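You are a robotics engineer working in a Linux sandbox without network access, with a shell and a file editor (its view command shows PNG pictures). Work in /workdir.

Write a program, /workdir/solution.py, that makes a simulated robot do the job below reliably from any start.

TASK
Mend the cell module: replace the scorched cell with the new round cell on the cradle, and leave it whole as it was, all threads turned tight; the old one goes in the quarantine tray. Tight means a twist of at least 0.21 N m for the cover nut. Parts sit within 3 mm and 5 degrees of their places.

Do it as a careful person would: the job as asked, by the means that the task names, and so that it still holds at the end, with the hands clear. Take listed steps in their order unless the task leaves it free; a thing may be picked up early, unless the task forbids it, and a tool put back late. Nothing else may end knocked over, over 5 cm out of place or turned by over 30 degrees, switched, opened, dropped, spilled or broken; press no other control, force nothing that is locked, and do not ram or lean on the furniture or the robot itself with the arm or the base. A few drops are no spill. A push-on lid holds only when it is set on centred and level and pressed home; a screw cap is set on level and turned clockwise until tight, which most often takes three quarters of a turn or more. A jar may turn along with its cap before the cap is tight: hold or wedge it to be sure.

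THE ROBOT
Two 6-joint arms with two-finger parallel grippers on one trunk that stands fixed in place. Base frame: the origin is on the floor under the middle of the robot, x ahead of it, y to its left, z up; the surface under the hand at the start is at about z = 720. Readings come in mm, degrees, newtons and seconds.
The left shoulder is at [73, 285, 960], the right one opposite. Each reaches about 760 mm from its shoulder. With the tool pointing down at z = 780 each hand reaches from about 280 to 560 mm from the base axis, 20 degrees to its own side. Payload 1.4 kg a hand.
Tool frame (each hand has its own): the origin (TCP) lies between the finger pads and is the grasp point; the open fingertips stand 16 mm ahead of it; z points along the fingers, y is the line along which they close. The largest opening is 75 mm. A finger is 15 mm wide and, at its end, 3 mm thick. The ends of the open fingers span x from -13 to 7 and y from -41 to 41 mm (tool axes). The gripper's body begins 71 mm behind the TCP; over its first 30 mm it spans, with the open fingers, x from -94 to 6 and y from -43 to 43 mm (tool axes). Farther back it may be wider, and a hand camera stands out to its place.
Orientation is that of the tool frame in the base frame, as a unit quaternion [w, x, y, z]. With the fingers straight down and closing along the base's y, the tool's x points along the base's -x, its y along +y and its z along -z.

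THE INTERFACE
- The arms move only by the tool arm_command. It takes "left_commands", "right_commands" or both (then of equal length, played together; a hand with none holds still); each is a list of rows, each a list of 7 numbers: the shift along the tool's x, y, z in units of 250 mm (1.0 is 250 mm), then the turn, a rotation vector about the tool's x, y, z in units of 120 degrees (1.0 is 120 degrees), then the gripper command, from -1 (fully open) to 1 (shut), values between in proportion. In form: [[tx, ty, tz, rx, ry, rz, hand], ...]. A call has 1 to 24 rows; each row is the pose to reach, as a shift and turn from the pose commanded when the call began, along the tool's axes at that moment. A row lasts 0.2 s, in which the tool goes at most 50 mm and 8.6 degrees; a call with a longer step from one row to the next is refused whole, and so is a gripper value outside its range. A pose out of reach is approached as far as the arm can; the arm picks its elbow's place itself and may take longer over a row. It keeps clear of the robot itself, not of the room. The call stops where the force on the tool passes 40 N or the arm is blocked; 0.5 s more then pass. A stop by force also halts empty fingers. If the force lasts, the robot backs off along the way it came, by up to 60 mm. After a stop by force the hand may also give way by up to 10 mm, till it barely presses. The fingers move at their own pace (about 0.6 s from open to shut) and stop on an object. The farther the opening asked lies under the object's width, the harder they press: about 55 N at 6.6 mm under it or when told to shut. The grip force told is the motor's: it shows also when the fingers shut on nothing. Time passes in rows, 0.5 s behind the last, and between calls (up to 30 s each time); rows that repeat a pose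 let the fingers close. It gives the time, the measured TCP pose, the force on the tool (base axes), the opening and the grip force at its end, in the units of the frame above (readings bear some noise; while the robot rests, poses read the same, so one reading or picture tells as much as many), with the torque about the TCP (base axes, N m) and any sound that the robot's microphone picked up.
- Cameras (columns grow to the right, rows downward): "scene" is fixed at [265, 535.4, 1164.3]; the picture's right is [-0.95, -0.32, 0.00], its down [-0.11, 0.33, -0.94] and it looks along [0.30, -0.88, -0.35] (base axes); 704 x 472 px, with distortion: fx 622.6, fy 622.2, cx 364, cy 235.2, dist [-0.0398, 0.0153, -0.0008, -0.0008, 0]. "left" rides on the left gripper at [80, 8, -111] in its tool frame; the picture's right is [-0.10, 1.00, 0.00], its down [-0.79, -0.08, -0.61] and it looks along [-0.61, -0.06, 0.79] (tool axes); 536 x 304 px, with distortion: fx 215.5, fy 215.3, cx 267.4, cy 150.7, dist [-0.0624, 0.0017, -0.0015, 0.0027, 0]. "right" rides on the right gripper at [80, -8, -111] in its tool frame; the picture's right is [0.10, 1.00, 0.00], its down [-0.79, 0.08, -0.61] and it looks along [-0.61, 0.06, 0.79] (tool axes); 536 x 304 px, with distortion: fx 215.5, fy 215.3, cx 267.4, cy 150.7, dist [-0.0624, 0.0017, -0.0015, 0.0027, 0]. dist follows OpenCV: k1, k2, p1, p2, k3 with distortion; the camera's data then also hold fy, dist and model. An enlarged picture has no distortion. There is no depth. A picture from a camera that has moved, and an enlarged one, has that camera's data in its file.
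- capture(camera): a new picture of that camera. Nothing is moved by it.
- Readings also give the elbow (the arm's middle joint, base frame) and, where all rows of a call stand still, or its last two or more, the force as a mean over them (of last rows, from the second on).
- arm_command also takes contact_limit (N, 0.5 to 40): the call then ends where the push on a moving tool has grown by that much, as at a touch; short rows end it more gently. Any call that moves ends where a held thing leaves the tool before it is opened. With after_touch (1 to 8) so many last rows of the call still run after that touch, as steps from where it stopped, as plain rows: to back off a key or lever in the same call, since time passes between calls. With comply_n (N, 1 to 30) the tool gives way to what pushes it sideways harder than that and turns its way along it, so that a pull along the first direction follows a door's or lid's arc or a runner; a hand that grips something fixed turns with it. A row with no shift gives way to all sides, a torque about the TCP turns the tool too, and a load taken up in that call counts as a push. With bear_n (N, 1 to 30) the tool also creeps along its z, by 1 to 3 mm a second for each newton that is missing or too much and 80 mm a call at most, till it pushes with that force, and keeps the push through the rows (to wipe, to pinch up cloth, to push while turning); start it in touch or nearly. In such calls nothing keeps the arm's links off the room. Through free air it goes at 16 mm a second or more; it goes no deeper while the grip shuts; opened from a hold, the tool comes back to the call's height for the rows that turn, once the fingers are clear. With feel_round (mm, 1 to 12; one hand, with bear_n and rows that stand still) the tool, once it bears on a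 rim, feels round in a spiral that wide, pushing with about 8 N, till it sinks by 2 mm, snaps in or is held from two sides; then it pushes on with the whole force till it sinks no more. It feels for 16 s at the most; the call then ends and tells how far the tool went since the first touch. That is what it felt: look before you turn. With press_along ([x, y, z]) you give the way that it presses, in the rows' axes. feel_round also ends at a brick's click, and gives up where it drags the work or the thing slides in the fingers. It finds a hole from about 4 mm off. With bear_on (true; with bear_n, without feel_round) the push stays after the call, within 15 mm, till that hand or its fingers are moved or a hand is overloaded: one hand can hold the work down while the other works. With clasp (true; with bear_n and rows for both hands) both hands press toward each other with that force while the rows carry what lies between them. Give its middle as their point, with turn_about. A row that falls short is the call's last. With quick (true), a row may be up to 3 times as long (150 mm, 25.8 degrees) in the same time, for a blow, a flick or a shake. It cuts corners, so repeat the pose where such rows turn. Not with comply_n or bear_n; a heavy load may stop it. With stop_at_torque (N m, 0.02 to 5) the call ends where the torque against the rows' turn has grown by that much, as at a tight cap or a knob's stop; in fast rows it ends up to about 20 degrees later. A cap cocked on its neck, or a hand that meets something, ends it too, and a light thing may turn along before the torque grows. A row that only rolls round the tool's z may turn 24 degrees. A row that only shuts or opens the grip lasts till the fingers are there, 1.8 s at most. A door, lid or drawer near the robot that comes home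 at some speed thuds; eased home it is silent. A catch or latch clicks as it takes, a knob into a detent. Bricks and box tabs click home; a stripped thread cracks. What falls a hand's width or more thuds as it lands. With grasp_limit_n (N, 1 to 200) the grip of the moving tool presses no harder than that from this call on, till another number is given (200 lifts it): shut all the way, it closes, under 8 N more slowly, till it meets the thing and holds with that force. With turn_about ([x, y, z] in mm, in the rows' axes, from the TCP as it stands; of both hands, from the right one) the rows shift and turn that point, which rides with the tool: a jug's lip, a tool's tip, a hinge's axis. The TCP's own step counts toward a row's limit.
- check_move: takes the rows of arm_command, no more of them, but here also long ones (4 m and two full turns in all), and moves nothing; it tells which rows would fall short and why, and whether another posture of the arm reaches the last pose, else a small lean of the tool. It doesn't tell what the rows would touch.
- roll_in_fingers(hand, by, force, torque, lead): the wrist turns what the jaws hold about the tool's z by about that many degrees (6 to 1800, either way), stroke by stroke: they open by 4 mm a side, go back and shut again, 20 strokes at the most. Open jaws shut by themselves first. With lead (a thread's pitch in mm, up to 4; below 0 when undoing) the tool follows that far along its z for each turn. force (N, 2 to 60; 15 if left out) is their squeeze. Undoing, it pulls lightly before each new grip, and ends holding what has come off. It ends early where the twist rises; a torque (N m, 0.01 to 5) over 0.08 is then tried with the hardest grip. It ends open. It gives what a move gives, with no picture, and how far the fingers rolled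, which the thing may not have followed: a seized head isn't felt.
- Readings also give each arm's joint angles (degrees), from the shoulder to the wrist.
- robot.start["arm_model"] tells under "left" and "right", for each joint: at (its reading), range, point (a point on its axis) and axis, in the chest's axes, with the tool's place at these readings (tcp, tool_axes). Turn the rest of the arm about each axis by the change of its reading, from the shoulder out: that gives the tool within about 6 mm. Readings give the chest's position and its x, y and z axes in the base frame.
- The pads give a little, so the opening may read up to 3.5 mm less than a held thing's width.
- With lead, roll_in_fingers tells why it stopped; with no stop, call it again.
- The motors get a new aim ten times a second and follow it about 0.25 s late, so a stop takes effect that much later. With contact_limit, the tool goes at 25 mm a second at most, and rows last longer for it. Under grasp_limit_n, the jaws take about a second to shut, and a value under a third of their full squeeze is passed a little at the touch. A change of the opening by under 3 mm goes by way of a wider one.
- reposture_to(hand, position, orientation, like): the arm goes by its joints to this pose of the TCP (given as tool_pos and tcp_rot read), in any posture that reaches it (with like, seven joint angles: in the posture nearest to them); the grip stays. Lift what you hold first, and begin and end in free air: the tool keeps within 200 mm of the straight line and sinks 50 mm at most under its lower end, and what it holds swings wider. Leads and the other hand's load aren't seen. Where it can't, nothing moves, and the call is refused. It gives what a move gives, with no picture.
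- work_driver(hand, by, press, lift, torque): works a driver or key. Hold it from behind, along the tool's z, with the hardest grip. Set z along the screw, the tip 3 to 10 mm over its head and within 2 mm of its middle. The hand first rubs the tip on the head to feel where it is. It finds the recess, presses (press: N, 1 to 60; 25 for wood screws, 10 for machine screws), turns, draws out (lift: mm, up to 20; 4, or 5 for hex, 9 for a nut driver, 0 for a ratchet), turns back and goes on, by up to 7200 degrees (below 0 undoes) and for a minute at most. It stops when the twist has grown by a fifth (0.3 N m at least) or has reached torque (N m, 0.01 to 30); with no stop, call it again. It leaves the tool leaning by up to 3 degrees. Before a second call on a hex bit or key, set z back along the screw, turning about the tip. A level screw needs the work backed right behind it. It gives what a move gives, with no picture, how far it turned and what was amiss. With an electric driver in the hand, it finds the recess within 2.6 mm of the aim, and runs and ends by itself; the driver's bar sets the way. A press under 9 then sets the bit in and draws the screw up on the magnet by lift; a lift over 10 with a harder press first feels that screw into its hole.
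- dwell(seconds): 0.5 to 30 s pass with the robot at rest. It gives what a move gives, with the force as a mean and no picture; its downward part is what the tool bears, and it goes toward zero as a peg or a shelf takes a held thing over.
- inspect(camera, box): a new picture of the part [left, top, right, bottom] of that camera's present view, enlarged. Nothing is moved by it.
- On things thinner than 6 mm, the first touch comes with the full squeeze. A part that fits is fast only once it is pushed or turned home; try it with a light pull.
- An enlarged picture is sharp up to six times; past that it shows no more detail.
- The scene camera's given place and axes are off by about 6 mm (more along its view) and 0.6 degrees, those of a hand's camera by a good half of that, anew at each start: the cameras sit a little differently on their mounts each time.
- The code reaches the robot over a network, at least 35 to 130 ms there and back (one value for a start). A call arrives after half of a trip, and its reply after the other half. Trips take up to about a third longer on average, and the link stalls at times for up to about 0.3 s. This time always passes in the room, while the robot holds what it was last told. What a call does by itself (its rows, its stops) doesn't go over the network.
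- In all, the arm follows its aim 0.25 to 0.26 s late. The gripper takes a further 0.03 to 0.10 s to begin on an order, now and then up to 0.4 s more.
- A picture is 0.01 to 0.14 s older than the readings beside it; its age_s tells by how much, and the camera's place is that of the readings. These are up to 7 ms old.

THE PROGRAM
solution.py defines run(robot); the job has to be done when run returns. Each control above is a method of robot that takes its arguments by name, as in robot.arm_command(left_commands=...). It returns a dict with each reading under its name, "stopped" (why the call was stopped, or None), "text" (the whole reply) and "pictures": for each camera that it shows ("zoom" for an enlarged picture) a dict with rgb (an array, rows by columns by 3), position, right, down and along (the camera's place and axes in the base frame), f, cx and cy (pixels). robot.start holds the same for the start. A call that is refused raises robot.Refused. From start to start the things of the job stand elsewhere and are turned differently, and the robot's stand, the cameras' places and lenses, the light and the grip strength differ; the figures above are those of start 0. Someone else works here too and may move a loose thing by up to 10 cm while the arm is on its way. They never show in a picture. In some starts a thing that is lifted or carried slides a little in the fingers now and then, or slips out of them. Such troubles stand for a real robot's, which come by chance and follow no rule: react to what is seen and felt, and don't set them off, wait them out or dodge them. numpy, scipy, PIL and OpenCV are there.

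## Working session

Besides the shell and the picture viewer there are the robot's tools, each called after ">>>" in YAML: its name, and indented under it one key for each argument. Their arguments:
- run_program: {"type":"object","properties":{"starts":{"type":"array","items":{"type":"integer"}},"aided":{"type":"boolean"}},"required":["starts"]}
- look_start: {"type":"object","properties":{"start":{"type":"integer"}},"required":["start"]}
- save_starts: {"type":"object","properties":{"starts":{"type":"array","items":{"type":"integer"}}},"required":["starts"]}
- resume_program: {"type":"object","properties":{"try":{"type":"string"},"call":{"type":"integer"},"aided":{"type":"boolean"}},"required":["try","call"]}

Start 0 reads:
time_s: 0.0
left_tool_pos: [273.1, 18.7, 975.4]
left_tcp_rot: [0.006, 0.006, 1.0, -0.001]
left_wrist_force: [0.1, 0.8, -0.2]
left_moment: [-0.01, 0.0, -0.03]
left_finger_gap: 74.9
left_gripper_force: 0.0
left_joint angles: [47.8, 24.0, 0.0, 76.4, 79.1, 90.5, 47.1]
left_elbow: [145.9, 206.0, 1201.0]
right_tool_pos: [291.5, -334.0, 1000.0]
right_tcp_rot: [0.003, -0.009, 1.0, 0.005]
right_wrist_force: [0.6, 1.3, 0.5]
right_moment: [0.0, 0.0, -0.03]
right_finger_gap: 74.9
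right_gripper_force: 0.1
right_joint angles: [-7.2, 1.0, 0.0, 99.0, 79.7, 89.4, -8.2]
right_elbow: [84.0, -302.9, 1224.0]
chest position: [0.0, 0.2, 960.0]
chest axes: [[1.0, 0.0, 0.0], [0.0, 1.0, 0.0], [0.0, 0.0, 1.0]]
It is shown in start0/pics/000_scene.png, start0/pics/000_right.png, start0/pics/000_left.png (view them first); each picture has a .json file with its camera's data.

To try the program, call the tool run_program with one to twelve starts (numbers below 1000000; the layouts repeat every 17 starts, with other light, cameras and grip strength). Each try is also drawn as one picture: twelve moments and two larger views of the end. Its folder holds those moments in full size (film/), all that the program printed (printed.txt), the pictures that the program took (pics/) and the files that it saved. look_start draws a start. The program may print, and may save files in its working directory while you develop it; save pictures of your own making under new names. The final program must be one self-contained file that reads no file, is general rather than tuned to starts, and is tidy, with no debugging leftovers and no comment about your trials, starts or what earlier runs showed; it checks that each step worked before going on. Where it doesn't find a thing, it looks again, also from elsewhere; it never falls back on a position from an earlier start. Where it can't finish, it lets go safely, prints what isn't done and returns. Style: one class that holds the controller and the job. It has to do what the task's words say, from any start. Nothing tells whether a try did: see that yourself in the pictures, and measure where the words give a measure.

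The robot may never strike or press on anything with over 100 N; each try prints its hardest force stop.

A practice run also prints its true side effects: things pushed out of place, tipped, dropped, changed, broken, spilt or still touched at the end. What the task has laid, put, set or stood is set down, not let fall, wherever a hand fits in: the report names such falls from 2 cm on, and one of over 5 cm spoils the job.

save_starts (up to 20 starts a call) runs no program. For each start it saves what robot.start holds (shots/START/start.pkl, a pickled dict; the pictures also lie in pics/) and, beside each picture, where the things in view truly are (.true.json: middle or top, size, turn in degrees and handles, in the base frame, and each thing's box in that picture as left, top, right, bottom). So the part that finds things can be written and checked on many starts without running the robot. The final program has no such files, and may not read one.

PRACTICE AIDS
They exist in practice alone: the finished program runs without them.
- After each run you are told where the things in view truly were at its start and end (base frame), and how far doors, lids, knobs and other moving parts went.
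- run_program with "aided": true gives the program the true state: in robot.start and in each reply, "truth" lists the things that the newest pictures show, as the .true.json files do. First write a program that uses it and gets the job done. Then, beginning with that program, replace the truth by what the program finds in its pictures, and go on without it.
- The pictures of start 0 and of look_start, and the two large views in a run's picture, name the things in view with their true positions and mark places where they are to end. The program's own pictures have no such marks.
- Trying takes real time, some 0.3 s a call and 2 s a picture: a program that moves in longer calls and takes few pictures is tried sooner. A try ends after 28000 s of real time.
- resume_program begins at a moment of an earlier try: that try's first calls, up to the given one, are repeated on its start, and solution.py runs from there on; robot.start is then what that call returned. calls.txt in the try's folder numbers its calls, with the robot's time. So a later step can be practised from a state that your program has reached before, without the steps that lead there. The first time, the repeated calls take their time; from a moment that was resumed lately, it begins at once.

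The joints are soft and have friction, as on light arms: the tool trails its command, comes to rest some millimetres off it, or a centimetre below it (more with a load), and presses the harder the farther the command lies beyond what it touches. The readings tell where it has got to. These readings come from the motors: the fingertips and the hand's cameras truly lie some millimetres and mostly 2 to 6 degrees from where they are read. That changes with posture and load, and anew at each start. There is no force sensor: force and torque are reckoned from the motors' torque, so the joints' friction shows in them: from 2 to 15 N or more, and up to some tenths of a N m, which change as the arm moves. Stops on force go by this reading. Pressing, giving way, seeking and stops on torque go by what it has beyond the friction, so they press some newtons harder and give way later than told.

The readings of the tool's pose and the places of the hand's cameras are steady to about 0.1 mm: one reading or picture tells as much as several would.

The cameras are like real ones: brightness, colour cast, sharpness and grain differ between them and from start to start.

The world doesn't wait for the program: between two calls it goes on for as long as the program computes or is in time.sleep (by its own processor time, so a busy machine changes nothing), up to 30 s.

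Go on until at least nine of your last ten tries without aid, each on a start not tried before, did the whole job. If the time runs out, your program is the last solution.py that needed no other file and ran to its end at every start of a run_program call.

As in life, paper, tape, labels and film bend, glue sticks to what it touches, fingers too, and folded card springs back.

```bash
cd /workdir; ls -laR . | head -50; cat start0/pics/*.json; nproc; free -g; python3 -c "import cv2, scipy, numpy; print(cv2.__version__, scipy.__version__, numpy.__version__)"
```

```text
.:
total 16
drwxr-xr-x  4 agent agent 4096 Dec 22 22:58 .
drwxr-xr-x 22 root  root  4096 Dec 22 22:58 ..
drwxr-xr-x  2 agent agent 4096 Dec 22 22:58 pics
drwxr-xr-x  3 agent agent 4096 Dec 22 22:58 start0

./pics:
total 8
drwxr-xr-x 2 agent agent 4096 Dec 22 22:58 .
drwxr-xr-x 4 agent agent 4096 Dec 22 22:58 ..

./start0:
total 12
drwxr-xr-x 3 agent agent 4096 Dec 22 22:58 .
drwxr-xr-x 4 agent agent 4096 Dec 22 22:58 ..
drwxr-xr-x 2 agent agent 4096 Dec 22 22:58 pics

./start0/pics:
total 852
drwxr-xr-x 2 agent agent   4096 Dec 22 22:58 .
drwxr-xr-x 3 agent agent   4096 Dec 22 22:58 ..
-rw-r--r-- 1 agent agent    276 Jan  1  1970 000_left.json
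-rw-r--r-- 1 agent agent 193535 Jan  1  1970 000_left.png
-rw-r--r-- 1 agent agent    275 Jan  1  1970 000_right.json
-rw-r--r-- 1 agent agent 232536 Jan  1  1970 000_right.png
-rw-r--r-- 1 agent agent    276 Jan  1  1970 000_scene.json
-rw-r--r-- 1 agent agent 421112 Jan  1  1970 000_scene.png
{"position": [191.9, 28.1, 1085.3], "right": [0.1121, 0.9937, -0.0011], "down": [0.7787, -0.0871, 0.6214], "along": [0.6173, -0.0705, -0.7835], "f": 215.5, "cx": 267.4, "cy": 150.7, "fy": 215.3, "dist": [-0.0624, 0.0017, -0.0015, 0.0027, 0], "model": "radial", "age_s": 0.037}{"position": [210.4, -343.6, 1110.4], "right": [-0.1129, 0.9936, 0.0075], "down": [0.7821, 0.0842, 0.6174], "along": [0.6129, 0.0756, -0.7866], "f": 215.5, "cx": 267.4, "cy": 150.7, "fy": 215.3, "dist": [-0.0624, 0.0017, -0.0015, 0.0027, 0], "model": "radial", "age_s": 0.03}{"position": [265.0, 535.4, 1164.3], "right": [-0.9458, -0.3248, 0.0], "down": [-0.1147, 0.334, -0.9356], "along": [0.3039, -0.8848, -0.3531], "f": 622.6, "cx": 364.0, "cy": 235.2, "fy": 622.2, "dist": [-0.0398, 0.0153, -0.0008, -0.0008, 0], "model": "radial", "age_s": 0.056}2
               total        used        free      shared  buff/cache   available
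Mem:               3           0           3           0           0           3
Swap:              0           0           0
4.12.0 1.16.1 2.3.5
```

View /workdir/start0/pics/000_scene.png

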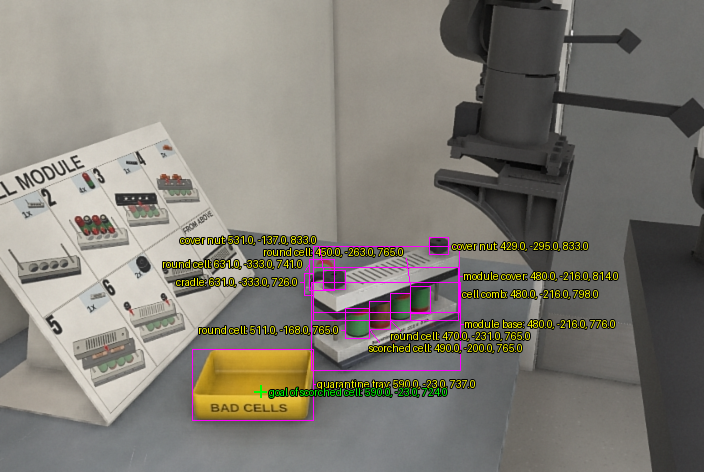

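View /workdir/start0/pics/000_right.png

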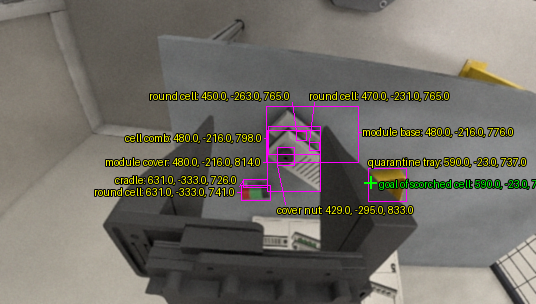

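View /workdir/start0/pics/000_left.png

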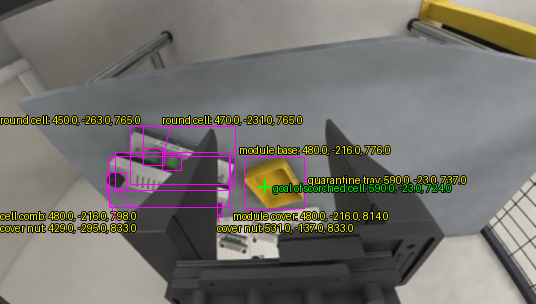

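>>> save_starts:
  starts: [0,1,2,3,4,5,6,7,8,9,10,11,12,13,14,15,16]

```text
shots/0: start.pkl, pics/000_scene.true.json, pics/000_right.true.json, pics/000_left.true.json
shots/1: start.pkl, pics/000_scene.true.json, pics/000_right.true.json, pics/000_left.true.json
shots/2: start.pkl, pics/000_scene.true.json, pics/000_right.true.json, pics/000_left.true.json
shots/3: start.pkl, pics/000_scene.true.json, pics/000_right.true.json, pics/000_left.true.json
shots/4: start.pkl, pics/000_scene.true.json, pics/000_right.true.json, pics/000_left.true.json
shots/5: start.pkl, pics/000_scene.true.json, pics/000_right.true.json, pics/000_left.true.json
shots/6: start.pkl, pics/000_scene.true.json, pics/000_right.true.json, pics/000_left.true.json
shots/7: start.pkl, pics/000_scene.true.json, pics/000_right.true.json, pics/000_left.true.json
shots/8: start.pkl, pics/000_scene.true.json, pics/000_right.true.json, pics/000_left.true.json
shots/9: start.pkl, pics/000_scene.true.json, pics/000_right.true.json, pics/000_left.true.json
shots/10: start.pkl, pics/000_scene.true.json, pics/000_right.true.json, pics/000_left.true.json
shots/11: start.pkl, pics/000_scene.true.json, pics/000_right.true.json, pics/000_left.true.json
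shots/12: start.pkl, pics/000_scene.true.json, pics/000_right.true.json, pics/000_left.true.json
shots/13: start.pkl, pics/000_scene.true.json, pics/000_right.true.json, pics/000_left.true.json
shots/14: start.pkl, pics/000_scene.true.json, pics/000_right.true.json, pics/000_left.true.json
shots/15: start.pkl, pics/000_scene.true.json, pics/000_right.true.json, pics/000_left.true.json
shots/16: start.pkl, pics/000_scene.true.json, pics/000_right.true.json, pics/000_left.true.json
```

>>> look_start:
  start: 1

```text
time_s: 0.0
left_tool_pos: [267.9, 59.7, 974.7]
left_tcp_rot: [0.005, 0.005, 1.0, -0.001]
left_wrist_force: [-0.6, -0.2, -0.3]
left_moment: [-0.02, -0.02, -0.04]
left_finger_gap: 74.9
left_gripper_force: 0.1
left_joint angles: [43.9, 16.3, 0.0, 87.0, 76.2, 90.4, 43.3]
left_elbow: [128.2, 234.9, 1213.1]
right_tool_pos: [300.3, -256.8, 1032.0]
right_tcp_rot: [0.002, -0.002, 1.0, 0.005]
right_wrist_force: [-0.8, -0.4, -0.6]
right_moment: [-0.02, -0.02, 0.04]
right_finger_gap: 74.9
right_gripper_force: 0.1
right_joint angles: [8.4, 4.0, 0.0, 88.5, 87.1, 89.5, 8.2]
right_elbow: [97.8, -293.9, 1222.9]
chest position: [-0.0, -0.1, 959.9]
chest axes: [[1.0, 0.0, 0.0], [0.0, 1.0, 0.0], [0.0, 0.0, 1.0]]
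pictures: runs/002_start1/pics/000_scene.png, runs/002_start1/pics/000_right.png, runs/002_start1/pics/000_left.png
```

```bash
cd /workdir; ls -R shots/0 runs; cat shots/0/pics/000_scene.true.json; echo; python3 -c "
import pickle
s=pickle.load(open('shots/0/start.pkl','rb'))
for k,v in s.items():
    if k!='pictures': print(k, repr(v))
print(s['pictures']['scene'].keys())
"
```

```text
runs:
002_start1

runs/002_start1:
pics

runs/002_start1/pics:
000_left.json
000_left.png
000_right.json
000_right.png
000_scene.json
000_scene.png

shots/0:
pics
start.pkl

shots/0/pics:
000_left.json
000_left.png
000_left.true.json
000_right.json
000_right.png
000_right.true.json
000_scene.json
000_scene.png
000_scene.true.json
{"time_s": 0.0, "things": [{"name": "module base", "centre": [480.0, -216.0, 776.0], "size": [220.0, 72.0, 112.0], "yaw": -123.0, "tilt": 0, "foot_top_z": [720.0, 832.0], "box": [311, 282, 460, 370]}, {"name": "round cell", "centre": [511.0, -168.0, 765.0], "size": [32.0, 32.0, 70.0], "yaw": -123.0, "tilt": 0, "foot_top_z": [730.0, 800.0], "box": [345, 308, 369, 338]}, {"name": "round cell", "centre": [470.0, -231.0, 765.0], "size": [32.0, 32.0, 70.0], "yaw": -123.0, "tilt": 0, "foot_top_z": [730.0, 800.0], "box": [390, 293, 410, 320]}, {"name": "round cell", "centre": [450.0, -263.0, 765.0], "size": [32.0, 32.0, 70.0], "yaw": -123.0, "tilt": 180, "foot_top_z": [730.0, 800.0], "box": [410, 286, 430, 313]}, {"name": "round cell", "centre": [631.0, -333.0, 741.0], "size": [32.0, 32.0, 70.0], "yaw": 16.0, "tilt": 90, "foot_top_z": [722.0, 760.0], "box": [309, 259, 334, 290]}, {"name": "cell comb", "centre": [480.0, -216.0, 798.0], "size": [220.0, 54.0, 12.0], "yaw": -123.0, "tilt": 0, "foot_top_z": [792.0, 804.0], "box": [313, 267, 458, 320]}, {"name": "module cover",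 "centre": [480.0, -216.0, 814.0], "size": [220.0, 54.0, 20.0], "yaw": -123.0, "tilt": 0, "foot_top_z": [804.0, 824.0], "box": [313, 246, 459, 312]}, {"name": "cover nut", "centre": [531.0, -137.0, 833.0], "size": [28.0, 27.0, 18.0], "yaw": -123.0, "tilt": 0, "foot_top_z": [824.0, 842.0], "box": [323, 270, 345, 289]}, {"name": "cover nut", "centre": [429.0, -295.0, 833.0], "size": [28.0, 27.0, 18.0], "yaw": -123.0, "tilt": 0, "foot_top_z": [824.0, 842.0], "box": [429, 237, 448, 254]}, {"name": "scorched cell", "centre": [490.0, -200.0, 765.0], "size": [32.0, 32.0, 70.0], "yaw": -123.0, "tilt": 180, "foot_top_z": [730.0, 800.0], "box": [369, 301, 390, 329]}, {"name": "bin", "top": [590.0, -23.0, 724.0], "size": [124.0, 94.0], "yaw": -162.0}, {"name": "quarantine tray", "centre": [590.0, -23.0, 737.0], "size": [130.0, 100.0, 35.0], "yaw": -162.0, "tilt": 0, "foot_top_z": [720.0, 755.0], "box": [192, 349, 313, 420]}, {"name": "cradle", "centre": [631.0, -333.0, 726.0], "size": [60.0, 52.0, 12.0], "yaw": -74.0, "tilt": 0, "foot_top_z": [720.0, 732.0], "box": [304, 273, 313, 295]}]}
stopped None
text 'time_s: 0.0\nleft_tool_pos: [273.1, 18.7, 975.4]\nleft_tcp_rot: [0.006, 0.006, 1.0, -0.001]\nleft_wrist_force: [0.1, 0.8, -0.2]\nleft_moment: [-0.01, 0.0, -0.03]\nleft_finger_gap: 74.9\nleft_gripper_force: 0.0\nleft_joint angles: [47.8, 24.0, 0.0, 76.4, 79.1, 90.5, 47.1]\nleft_elbow: [145.9, 206.0, 1201.0]\nright_tool_pos: [291.5, -334.0, 1000.0]\nright_tcp_rot: [0.003, -0.009, 1.0, 0.005]\nright_wrist_force: [0.6, 1.3, 0.5]\nright_moment: [0.0, 0.0, -0.03]\nright_finger_gap: 74.9\nright_gripper_force: 0.1\nright_joint angles: [-7.2, 1.0, 0.0, 99.0, 79.7, 89.4, -8.2]\nright_elbow: [84.0, -302.9, 1224.0]\nchest position: [0.0, 0.2, 960.0]\nchest axes: [[1.0, 0.0, 0.0], [0.0, 1.0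, 0.0], [0.0, 0.0, 1.0]]'
time_s 0.0
left_tool_pos [273.1, 18.7, 975.4]
left_tcp_rot [0.006, 0.006, 1.0, -0.001]
left_wrist_force [0.1, 0.8, -0.2]
left_moment [-0.01, 0.0, -0.03]
left_finger_gap 74.9
left_gripper_force 0.0
left_joint angles [47.8, 24.0, 0.0, 76.4, 79.1, 90.5, 47.1]
left_elbow [145.9, 206.0, 1201.0]
right_tool_pos [291.5, -334.0, 1000.0]
right_tcp_rot [0.003, -0.009, 1.0, 0.005]
right_wrist_force [0.6, 1.3, 0.5]
right_moment [0.0, 0.0, -0.03]
right_finger_gap 74.9
right_gripper_force 0.1
right_joint angles [-7.2, 1.0, 0.0, 99.0, 79.7, 89.4, -8.2]
right_elbow [84.0, -302.9, 1224.0]
chest position [0.0, 0.2, 960.0]
chest axes [[1.0, 0.0, 0.0], [0.0, 1.0, 0.0], [0.0, 0.0, 1.0]]
arm_model {'left': {'at': [47.8, 24.01, 0.0, 76.35, 79.1, 90.45, 47.09], 'range': [[-148.0, 173.0], [-88.0, 118.0], [0.0, 0.0], [2.0, 175.0], [-88.0, 88.0], [2.0, 178.0], [-118.0, 118.0]], 'point': [[60.0, 300.0, -40.9], [73.4, 285.2, 0.0], [73.4, 285.2, 0.0], [145.6, 205.6, 241.2], [314.7, 19.1, 256.1], [341.7, -10.7, 182.5], [315.6, 18.5, 146.8]], 'axis': [[0.0, 0.0, -1.0], [0.7408, 0.6717, 0.0], [0.0, 0.0, 0.0], [0.7408, 0.6717, 0.0], [0.7408, 0.6717, 0.0], [0.6717, -0.7408, 0.0094], [-0.0122, 0.0016, 0.9999]], 'slides': [False, False, False, False, False, False, False], 'tcp': [273.2, 18.8, 15.3], 'tool_axes': [[-0.9999, 0.0124, -0.0122], [0.0124, 0.9999, -0.0015], [0.0122, -0.0016, -0.9999]]}, 'right': {'at': [-7.17, 0.99, 0.0, 98.99, 79.74, 89.45, -8.18], 'range': [[-148.0, 173.0], [-88.0, 118.0], [0.0, 0.0], [2.0, 175.0], [-88.0, 88.0], [2.0, 178.0], [-118.0, 118.0]], 'point': [[60.0, -300.0, -40.9], [79.8, -302.5, 0.0], [79.8, -302.5, 0.0], [84.4, -303.0, 264.0], [334.1, -334.5, 280.6], [373.6, -339.5, 206.8], [334.7, -334.2, 171.3]], 'axis': [[0.0, 0.0, 1.0], [0.1248, 0.9922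, 0.0], [0.0, 0.0, 0.0], [0.1248, 0.9922, 0.0], [0.1248, 0.9922, 0.0], [-0.9922, 0.1248, -0.005], [0.0061, 0.0089, -0.9999]], 'slides': [False, False, False, False, False, False, False], 'tcp': [291.5, -333.8, 40.1], 'tool_axes': [[-0.9998, -0.0177, -0.0063], [-0.0177, 0.9998, 0.0088], [0.0061, 0.0089, -0.9999]]}}
dict_keys(['position', 'right', 'down', 'along', 'f', 'cx', 'cy', 'fy', 'dist', 'model', 'age_s', 'rgb'])
```

View /workdir/runs/002_start1/pics/000_scene.png

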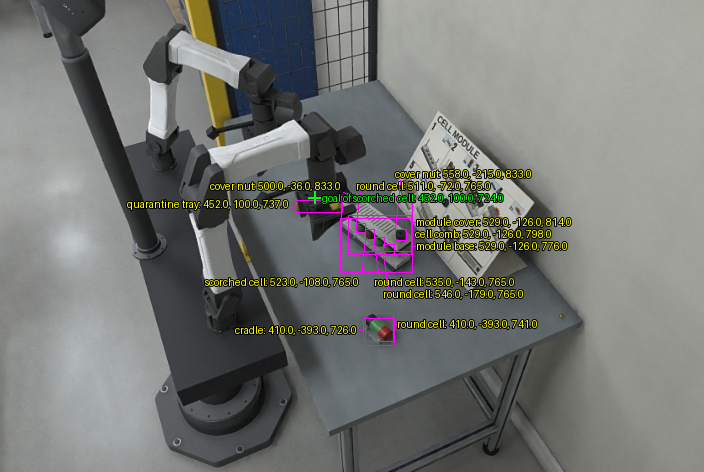

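```bash
cd /workdir; mkdir -p tmp; cat > tmp/ov.py <<'E'
import pickle, json, numpy as np, cv2
ims=[]
for i in range(17):
    s=pickle.load(open(f'shots/{i}/start.pkl','rb'))
    p=s['pictures']['scene']
    print(i,'cam',p['position'],p['along'],p['f'],p['rgb'].shape,'L',s['left_tool_pos'],'R',s['right_tool_pos'], s['chest position'], s['pictures']['left']['rgb'].shape, s['pictures']['left']['f'])
    T={}
    seen=set()
    for c in ['scene','left','right']:
        for t in json.load(open(f'shots/{i}/pics/000_{c}.true.json'))['things']:
            k=(t['name'],tuple(t.get('centre',t.get('top'))))
            if k not in seen:
                seen.add(k)
                if t['name'] in('bin','cell comb','module cover'): continue
                print('    ',t['name'],t.get('centre'),t['size'],t['yaw'],t.get('tilt'))
    im=cv2.resize(p['rgb'],(704,472)); cv2.putText(im,str(i),(10,30),0,1,(255,0,0),2)
    ims.append(im)
ims.append(ims[0]*0)
for k in range(3):
    a=ims[k*6:k*6+6]
    cv2.imwrite(f'tmp/ov{k}.png',np.vstack([np.hstack(a[0:2]),np.hstack(a[2:4]),np.hstack(a[4:6])])[:,:,::-1])
E
python3 tmp/ov.py
```

```text
0 cam [ 265.   535.4 1164.3] [ 0.3039 -0.8848 -0.3531] 622.6 (472, 704, 3) L [273.1, 18.7, 975.4] R [291.5, -334.0, 1000.0] [0.0, 0.2, 960.0] (304, 536, 3) 215.5
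     module base [480.0, -216.0, 776.0] [220.0, 72.0, 112.0] -123.0 0
     round cell [511.0, -168.0, 765.0] [32.0, 32.0, 70.0] -123.0 0
     round cell [470.0, -231.0, 765.0] [32.0, 32.0, 70.0] -123.0 0
     round cell [450.0, -263.0, 765.0] [32.0, 32.0, 70.0] -123.0 180
     round cell [631.0, -333.0, 741.0] [32.0, 32.0, 70.0] 16.0 90
     cover nut [531.0, -137.0, 833.0] [28.0, 27.0, 18.0] -123.0 0
     cover nut [429.0, -295.0, 833.0] [28.0, 27.0, 18.0] -123.0 0
     scorched cell [490.0, -200.0, 765.0] [32.0, 32.0, 70.0] -123.0 180
     quarantine tray [590.0, -23.0, 737.0] [130.0, 100.0, 35.0] -162.0 0
     cradle [631.0, -333.0, 726.0] [60.0, 52.0, 12.0] -74.0 0
1 cam [   18.1 -1173.   2023.9] [ 0.2864  0.6091 -0.7396] 622.6 (472, 704, 3) L [267.9, 59.7, 974.7] R [300.3, -256.8, 1032.0] [-0.0, -0.1, 959.9] (304, 536, 3) 215.5
     module base [529.0, -126.0, 776.0] [220.0, 72.0, 112.0] -72.0 0
     round cell [511.0, -72.0, 765.0] [32.0, 32.0, 70.0] -72.0 0
     round cell [535.0, -143.0, 765.0] [32.0, 32.0, 70.0] -72.0 0
     round cell [546.0, -179.0, 765.0] [32.0, 32.0, 70.0] -72.0 180
     round cell [410.0, -393.0, 741.0] [32.0, 32.0, 70.0] 17.0 90
     cover nut [500.0, -36.0, 833.0] [28.0, 27.0, 18.0] -72.0 0
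     cover nut [558.0, -215.0, 833.0] [28.0, 27.0, 18.0] -72.0 0
     scorched cell [523.0, -108.0, 765.0] [32.0, 32.0, 70.0] -72.0 180
     quarantine tray [452.0, 100.0, 737.0] [130.0, 100.0, 35.0] -32.0 0
     cradle [410.0, -393.0, 726.0] [60.0, 52.0, 12.0] -73.0 0
2 cam [-182.9 -631.  1227.4] [ 0.7165  0.5661 -0.4077] 622.6 (472, 704, 3) L [268.6, -27.8, 976.9] R [323.6, -400.3, 999.0] [0.2, 0.0, 960.0] (304, 536, 3) 215.5
     module base [518.0, -346.0, 776.0] [220.0, 72.0, 112.0] -101.0 0
     round cell [529.0, -291.0, 765.0] [32.0, 32.0, 70.0] -101.0 0
     round cell [515.0, -365.0, 765.0] [32.0, 32.0, 70.0] -101.0 0
     round cell [508.0, -401.0, 765.0] [32.0, 32.0, 70.0] -101.0 180
     round cell [675.0, -348.0, 741.0] [32.0, 32.0, 70.0] 23.0 90
     cover nut [536.0, -254.0, 833.0] [28.0, 27.0, 18.0] -101.0 0
     cover nut [501.0, -439.0, 833.0] [28.0, 27.0, 18.0] -101.0 0
     scorched cell [522.0, -328.0, 765.0] [32.0, 32.0, 70.0] -101.0 180
     quarantine tray [458.0, -9.0, 737.0] [130.0, 100.0, 35.0] 20.0 0
3 cam [3.0000e-01 8.9910e+02 2.0798e+03] [ 0.267  -0.6014 -0.753 ] 622.6 (472, 704, 3) L [263.1, 63.6, 975.8] R [284.9, -271.2, 973.3] [-0.1, -0.2, 960.2] (304, 536, 3) 215.5
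     module base [493.0, -118.0, 776.0] [220.0, 72.0, 112.0] -108.0 0
     round cell [511.0, -64.0, 765.0] [32.0, 32.0, 70.0] -108.0 0
     round cell [488.0, -136.0, 765.0] [32.0, 32.0, 70.0] -108.0 0
     round cell [476.0, -171.0, 765.0] [32.0, 32.0, 70.0] -108.0 180
     round cell [461.0, -465.0, 741.0] [32.0, 32.0, 70.0] 21.0 90
     cover nut [522.0, -28.0, 833.0] [28.0, 27.0, 18.0] -108.0 0
     cover nut [465.0, -207.0, 833.0] [28.0, 27.0, 18.0] -108.0 0
     scorched cell [499.0, -100.0, 765.0] [32.0, 32.0, 70.0] -108.0 180
     cradle [461.0, -465.0, 726.0] [60.0, 52.0, 12.0] -69.0 0
     quarantine tray [525.0, 155.0, 737.0] [130.0, 100.0, 35.0] -90.0 0
4 cam [ -167.5 -1122.3  1111.9] [ 0.5134  0.8362 -0.1928] 622.6 (472, 704, 3) L [269.4, 46.3, 975.2] R [287.0, -269.4, 973.3] [-0.0, -0.1, 959.9] (304, 536, 3) 215.5
     module base [495.0, -180.0, 776.0] [220.0, 72.0, 112.0] -110.0 0
     round cell [514.0, -127.0, 765.0] [32.0, 32.0, 70.0] -110.0 0
     round cell [489.0, -198.0, 765.0] [32.0, 32.0, 70.0] -110.0 0
     round cell [476.0, -233.0, 765.0] [32.0, 32.0, 70.0] -110.0 180
     round cell [492.0, -407.0, 741.0] [32.0, 32.0, 70.0] 2.0 90
     cover nut [527.0, -92.0, 833.0] [28.0, 27.0, 18.0] -110.0 0
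     cover nut [463.0, -268.0, 833.0] [28.0, 27.0, 18.0] -110.0 0
     scorched cell [501.0, -162.0, 765.0] [32.0, 32.0, 70.0] -110.0 180
     cradle [492.0, -407.0, 726.0] [60.0, 52.0, 12.0] -88.0 0
     quarantine tray [525.0, 205.0, 737.0] [130.0, 100.0, 35.0] -90.0 0
5 cam [  65.9 -776.2 1085.4] [ 0.4549  0.8403 -0.295 ] 622.6 (472, 704, 3) L [319.0, 99.1, 975.0] R [331.4, -215.2, 973.5] [-0.1, 0.1, 960.0] (304, 536, 3) 215.5
     module base [491.0, -27.0, 776.0] [220.0, 72.0, 112.0] -94.0 0
     round cell [495.0, 30.0, 765.0] [32.0, 32.0, 70.0] -94.0 0
     round cell [490.0, -45.0, 765.0] [32.0, 32.0, 70.0] -94.0 0
     round cell [487.0, -83.0, 765.0] [32.0, 32.0, 70.0] -94.0 180
     round cell [393.0, -298.0, 741.0] [32.0, 32.0, 70.0] -5.0 90
     cover nut [498.0, 67.0, 833.0] [28.0, 27.0, 18.0] -94.0 0
     cover nut [485.0, -120.0, 833.0] [28.0, 27.0, 18.0] -94.0 0
     scorched cell [492.0, -8.0, 765.0] [32.0, 32.0, 70.0] -94.0 180
     cradle [393.0, -298.0, 726.0] [60.0, 52.0, 12.0] -95.0 0
     quarantine tray [475.0, 205.0, 737.0] [130.0, 100.0, 35.0] -90.0 0
     leaflet [708.0, -162.0, 853.0] [420.0, 193.0, 265.0] -94.0 0
6 cam [-246.2  972.  1167.7] [ 0.6901 -0.6864 -0.2294] 622.6 (472, 704, 3) L [305.2, 252.3, 1025.4] R [267.8, -52.7, 974.1] [-0.1, 0.1, 960.1] (304, 536, 3) 215.5
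     module base [553.0, 195.0, 776.0] [220.0, 72.0, 112.0] -99.0 0
     round cell [562.0, 250.0, 765.0] [32.0, 32.0, 70.0] -99.0 0
     round cell [551.0, 176.0, 765.0] [32.0, 32.0, 70.0] -99.0 0
     round cell [545.0, 139.0, 765.0] [32.0, 32.0, 70.0] -99.0 180
     round cell [674.0, -140.0, 741.0] [32.0, 32.0, 70.0] 0.0 90
     cover nut [568.0, 287.0, 833.0] [28.0, 27.0, 18.0] -99.0 0
     cover nut [539.0, 102.0, 833.0] [28.0, 27.0, 18.0] -99.0 0
     scorched cell [556.0, 213.0, 765.0] [32.0, 32.0, 70.0] -99.0 180
7 cam [ 269.5  688.3 1462.1] [ 0.3123 -0.6516 -0.6913] 607.9 (472, 704, 3) L [314.7, 237.3, 997.0] R [268.8, -46.4, 974.2] [0.1, 0.1, 960.0] (304, 536, 3) 215.5
     module base [551.0, 154.0, 776.0] [220.0, 72.0, 112.0] -128.0 0
     round cell [586.0, 199.0, 765.0] [32.0, 32.0, 70.0] -128.0 0
     round cell [540.0, 139.0, 765.0] [32.0, 32.0, 70.0] -128.0 0
     round cell [517.0, 110.0, 765.0] [32.0, 32.0, 70.0] -128.0 180
     round cell [664.0, -82.0, 741.0] [32.0, 32.0, 70.0] -29.0 90
     cover nut [609.0, 228.0, 833.0] [28.0, 27.0, 18.0] -128.0 0
     cover nut [494.0, 80.0, 833.0] [28.0, 27.0, 18.0] -128.0 0
     scorched cell [563.0, 169.0, 765.0] [32.0, 32.0, 70.0] -128.0 180
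     quarantine tray [625.0, 355.0, 737.0] [130.0, 100.0, 35.0] -90.0 0
8 cam [ 379.3 -629.9 1351.4] [ 0.1689  0.7969 -0.58  ] 622.6 (472, 704, 3) L [292.2, 160.9, 973.1] R [307.0, -125.3, 974.8] [-0.0, -0.1, 960.0] (304, 536, 3) 215.5
     module base [517.0, 73.0, 776.0] [220.0, 72.0, 112.0] -67.0 0
     round cell [495.0, 124.0, 765.0] [32.0, 32.0, 70.0] -67.0 0
     round cell [525.0, 55.0, 765.0] [32.0, 32.0, 70.0] -67.0 0
     round cell [539.0, 21.0, 765.0] [32.0, 32.0, 70.0] -67.0 180
     round cell [670.0, -166.0, 741.0] [32.0, 32.0, 70.0] 3.0 90
     cover nut [481.0, 159.0, 833.0] [28.0, 27.0, 18.0] -67.0 0
     cover nut [554.0, -14.0, 833.0] [28.0, 27.0, 18.0] -67.0 0
     scorched cell [510.0, 90.0, 765.0] [32.0, 32.0, 70.0] -67.0 180
     cradle [670.0, -166.0, 726.0] [60.0, 52.0, 12.0] -87.0 0
9 cam [-281.8  -80.1 1030.2] [ 0.9888 -0.0588 -0.137 ] 622.6 (472, 704, 3) L [266.9, 60.7, 1006.0] R [298.3, -148.5, 973.8] [-0.2, -0.0, 960.0] (304, 536, 3) 215.5
     module base [480.0, -45.0, 776.0] [220.0, 72.0, 112.0] -86.0 0
     round cell [477.0, 11.0, 765.0] [32.0, 32.0, 70.0] -86.0 0
     round cell [482.0, -64.0, 765.0] [32.0, 32.0, 70.0] -86.0 0
     round cell [484.0, -101.0, 765.0] [32.0, 32.0, 70.0] -86.0 180
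     round cell [534.0, -323.0, 741.0] [32.0, 32.0, 70.0] -38.0 90
     cover nut [474.0, 48.0, 833.0] [28.0, 27.0, 18.0] -86.0 0
     cover nut [487.0, -139.0, 833.0] [28.0, 27.0, 18.0] -86.0 0
     scorched cell [479.0, -27.0, 765.0] [32.0, 32.0, 70.0] -86.0 180
     cradle [534.0, -323.0, 726.0] [60.0, 52.0, 12.0] -128.0 0
10 cam [ 259.3 -830.3 1285.6] [ 0.2802  0.7997 -0.5311] 622.6 (472, 704, 3) L [271.9, 29.3, 975.7] R [301.1, -254.6, 973.2] [-0.2, -0.0, 960.1] (304, 536, 3) 215.5
     module base [520.0, -217.0, 776.0] [220.0, 72.0, 112.0] -64.0 0
     round cell [495.0, -167.0, 765.0] [32.0, 32.0, 70.0] -64.0 0
     round cell [529.0, -234.0, 765.0] [32.0, 32.0, 70.0] -64.0 0
     round cell [545.0, -267.0, 765.0] [32.0, 32.0, 70.0] -64.0 180
     round cell [579.0, -400.0, 741.0] [32.0, 32.0, 70.0] 8.0 90
     cover nut [478.0, -133.0, 833.0] [28.0, 27.0, 18.0] -64.0 0
     cover nut [562.0, -301.0, 833.0] [28.0, 27.0, 18.0] -64.0 0
     scorched cell [512.0, -200.0, 765.0] [32.0, 32.0, 70.0] -64.0 180
     quarantine tray [553.0, 18.0, 737.0] [130.0, 100.0, 35.0] -1.0 0
     cradle [579.0, -400.0, 726.0] [60.0, 52.0, 12.0] -82.0 0
11 cam [   34.8 -1115.2  1141.7] [ 0.3791  0.8989 -0.2196] 622.6 (472, 704, 3) L [279.1, 184.2, 1005.6] R [314.8, -112.2, 974.3] [-0.0, 0.0, 960.1] (304, 536, 3) 215.5
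     module base [502.0, 111.0, 776.0] [220.0, 72.0, 112.0] -73.0 0
     round cell [485.0, 165.0, 765.0] [32.0, 32.0, 70.0] -73.0 0
     round cell [508.0, 94.0, 765.0] [32.0, 32.0, 70.0] -73.0 0
     round cell [519.0, 58.0, 765.0] [32.0, 32.0, 70.0] -73.0 180
     round cell [525.0, -306.0, 741.0] [32.0, 32.0, 70.0] -11.0 90
     cover nut [474.0, 201.0, 833.0] [28.0, 27.0, 18.0] -73.0 0
     cover nut [530.0, 22.0, 833.0] [28.0, 27.0, 18.0] -73.0 0
     scorched cell [496.0, 129.0, 765.0] [32.0, 32.0, 70.0] -73.0 180
     cradle [525.0, -306.0, 726.0] [60.0, 52.0, 12.0] -101.0 0
12 cam [ 576.2 -380.5 1528. ] [-0.1789  0.5628 -0.807 ] 622.0 (472, 704, 3) L [321.6, 228.2, 973.8] R [269.2, -41.3, 974.5] [0.1, -0.0, 960.0] (304, 536, 3) 215.5
     module base [472.0, 72.0, 776.0] [220.0, 72.0, 112.0] -98.0 0
     round cell [480.0, 128.0, 765.0] [32.0, 32.0, 70.0] -98.0 0
     round cell [470.0, 54.0, 765.0] [32.0, 32.0, 70.0] -98.0 0
     round cell [464.0, 17.0, 765.0] [32.0, 32.0, 70.0] -98.0 180
     round cell [614.0, -25.0, 741.0] [32.0, 32.0, 70.0] 70.0 90
     cover nut [485.0, 165.0, 833.0] [28.0, 27.0, 18.0] -98.0 0
     cover nut [459.0, -21.0, 833.0] [28.0, 27.0, 18.0] -98.0 0
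     scorched cell [475.0, 91.0, 765.0] [32.0, 32.0, 70.0] -98.0 180
     quarantine tray [380.0, 264.0, 737.0] [130.0, 100.0, 35.0] -165.0 0
     leaflet [652.0, 331.0, 853.0] [420.0, 193.0, 265.0] -53.0 0
     cradle [614.0, -25.0, 726.0] [60.0, 52.0, 12.0] -20.0 0
13 cam [  56.2  660.1 1135.4] [ 0.5593 -0.7763 -0.2907] 622.6 (472, 704, 3) L [306.7, 131.8, 995.0] R [305.7, -130.8, 974.1] [-0.0, 0.1, 959.9] (304, 536, 3) 215.5
     module base [489.0, 62.0, 776.0] [220.0, 72.0, 112.0] -84.0 0
     round cell [483.0, 118.0, 765.0] [32.0, 32.0, 70.0] -84.0 0
     round cell [491.0, 44.0, 765.0] [32.0, 32.0, 70.0] -84.0 0
     round cell [494.0, 6.0, 765.0] [32.0, 32.0, 70.0] -84.0 180
     round cell [653.0, -136.0, 741.0] [32.0, 32.0, 70.0] -8.0 90
     cover nut [479.0, 156.0, 833.0] [28.0, 27.0, 18.0] -84.0 0
     cover nut [498.0, -31.0, 833.0] [28.0, 27.0, 18.0] -84.0 0
     scorched cell [487.0, 81.0, 765.0] [32.0, 32.0, 70.0] -84.0 180
     quarantine tray [629.0, 172.0, 737.0] [130.0, 100.0, 35.0] -67.0 0
     cradle [653.0, -136.0, 726.0] [60.0, 52.0, 12.0] -98.0 0
14 cam [ 586.5 -445.  1508.7] [-0.2059  0.605  -0.7692] 622.6 (472, 704, 3) L [297.2, 151.9, 974.0] R [313.2, -111.6, 975.1] [-0.0, -0.1, 960.0] (304, 536, 3) 215.5
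     module base [462.0, -28.0, 776.0] [220.0, 72.0, 112.0] -94.0 0
     round cell [466.0, 28.0, 765.0] [32.0, 32.0, 70.0] -94.0 0
     round cell [460.0, -46.0, 765.0] [32.0, 32.0, 70.0] -94.0 0
     round cell [457.0, -84.0, 765.0] [32.0, 32.0, 70.0] -94.0 180
     round cell [672.0, 64.0, 741.0] [32.0, 32.0, 70.0] 48.0 90
     cover nut [469.0, 66.0, 833.0] [28.0, 27.0, 18.0] -94.0 0
     cover nut [455.0, -121.0, 833.0] [28.0, 27.0, 18.0] -94.0 0
     scorched cell [463.0, -9.0, 765.0] [32.0, 32.0, 70.0] -94.0 180
     quarantine tray [356.0, 238.0, 737.0] [130.0, 100.0, 35.0] -60.0 0
     leaflet [564.0, 331.0, 853.0] [420.0, 193.0, 265.0] -45.0 0
15 cam [ 356.7 -758.7 1310.5] [ 0.23    0.8354 -0.4993] 622.6 (472, 704, 3) L [302.9, 137.4, 974.4] R [317.0, -101.7, 974.5] [-0.1, -0.2, 960.0] (304, 536, 3) 215.5
     module base [504.0, 50.0, 776.0] [220.0, 72.0, 112.0] -70.0 0
     round cell [484.0, 103.0, 765.0] [32.0, 32.0, 70.0] -70.0 0
     round cell [510.0, 32.0, 765.0] [32.0, 32.0, 70.0] -70.0 0
     round cell [523.0, -3.0, 765.0] [32.0, 32.0, 70.0] -70.0 180
     round cell [554.0, -198.0, 741.0] [32.0, 32.0, 70.0] 32.0 90
     cover nut [471.0, 138.0, 833.0] [28.0, 27.0, 18.0] -70.0 0
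     cover nut [537.0, -38.0, 833.0] [28.0, 27.0, 18.0] -70.0 0
     scorched cell [497.0, 67.0, 765.0] [32.0, 32.0, 70.0] -70.0 180
     cradle [554.0, -198.0, 726.0] [60.0, 52.0, 12.0] -58.0 0
     quarantine tray [653.0, 126.0, 737.0] [130.0, 100.0, 35.0] -96.0 0
16 cam [ 163.4 -781.5 1051.4] [ 0.3552  0.9053 -0.2328] 622.6 (472, 704, 3) L [332.6, 216.6, 974.3] R [317.0, -102.7, 974.6] [0.0, -0.0, 959.9] (304, 536, 3) 215.5
     module base [457.0, 121.0, 776.0] [220.0, 72.0, 112.0] -48.0 0
     round cell [419.0, 163.0, 765.0] [32.0, 32.0, 70.0] -48.0 0
     round cell [469.0, 108.0, 765.0] [32.0, 32.0, 70.0] -48.0 0
     round cell [495.0, 80.0, 765.0] [32.0, 32.0, 70.0] -48.0 180
     round cell [576.0, -266.0, 741.0] [32.0, 32.0, 70.0] 28.0 90
     cover nut [393.0, 191.0, 833.0] [28.0, 27.0, 18.0] -48.0 0
     cover nut [520.0, 52.0, 833.0] [28.0, 27.0, 18.0] -48.0 0
     scorched cell [444.0, 135.0, 765.0] [32.0, 32.0, 70.0] -48.0 180
     quarantine tray [625.0, 305.0, 737.0] [130.0, 100.0, 35.0] -90.0 0
     cradle [576.0, -266.0, 726.0] [60.0, 52.0, 12.0] -62.0 0
```

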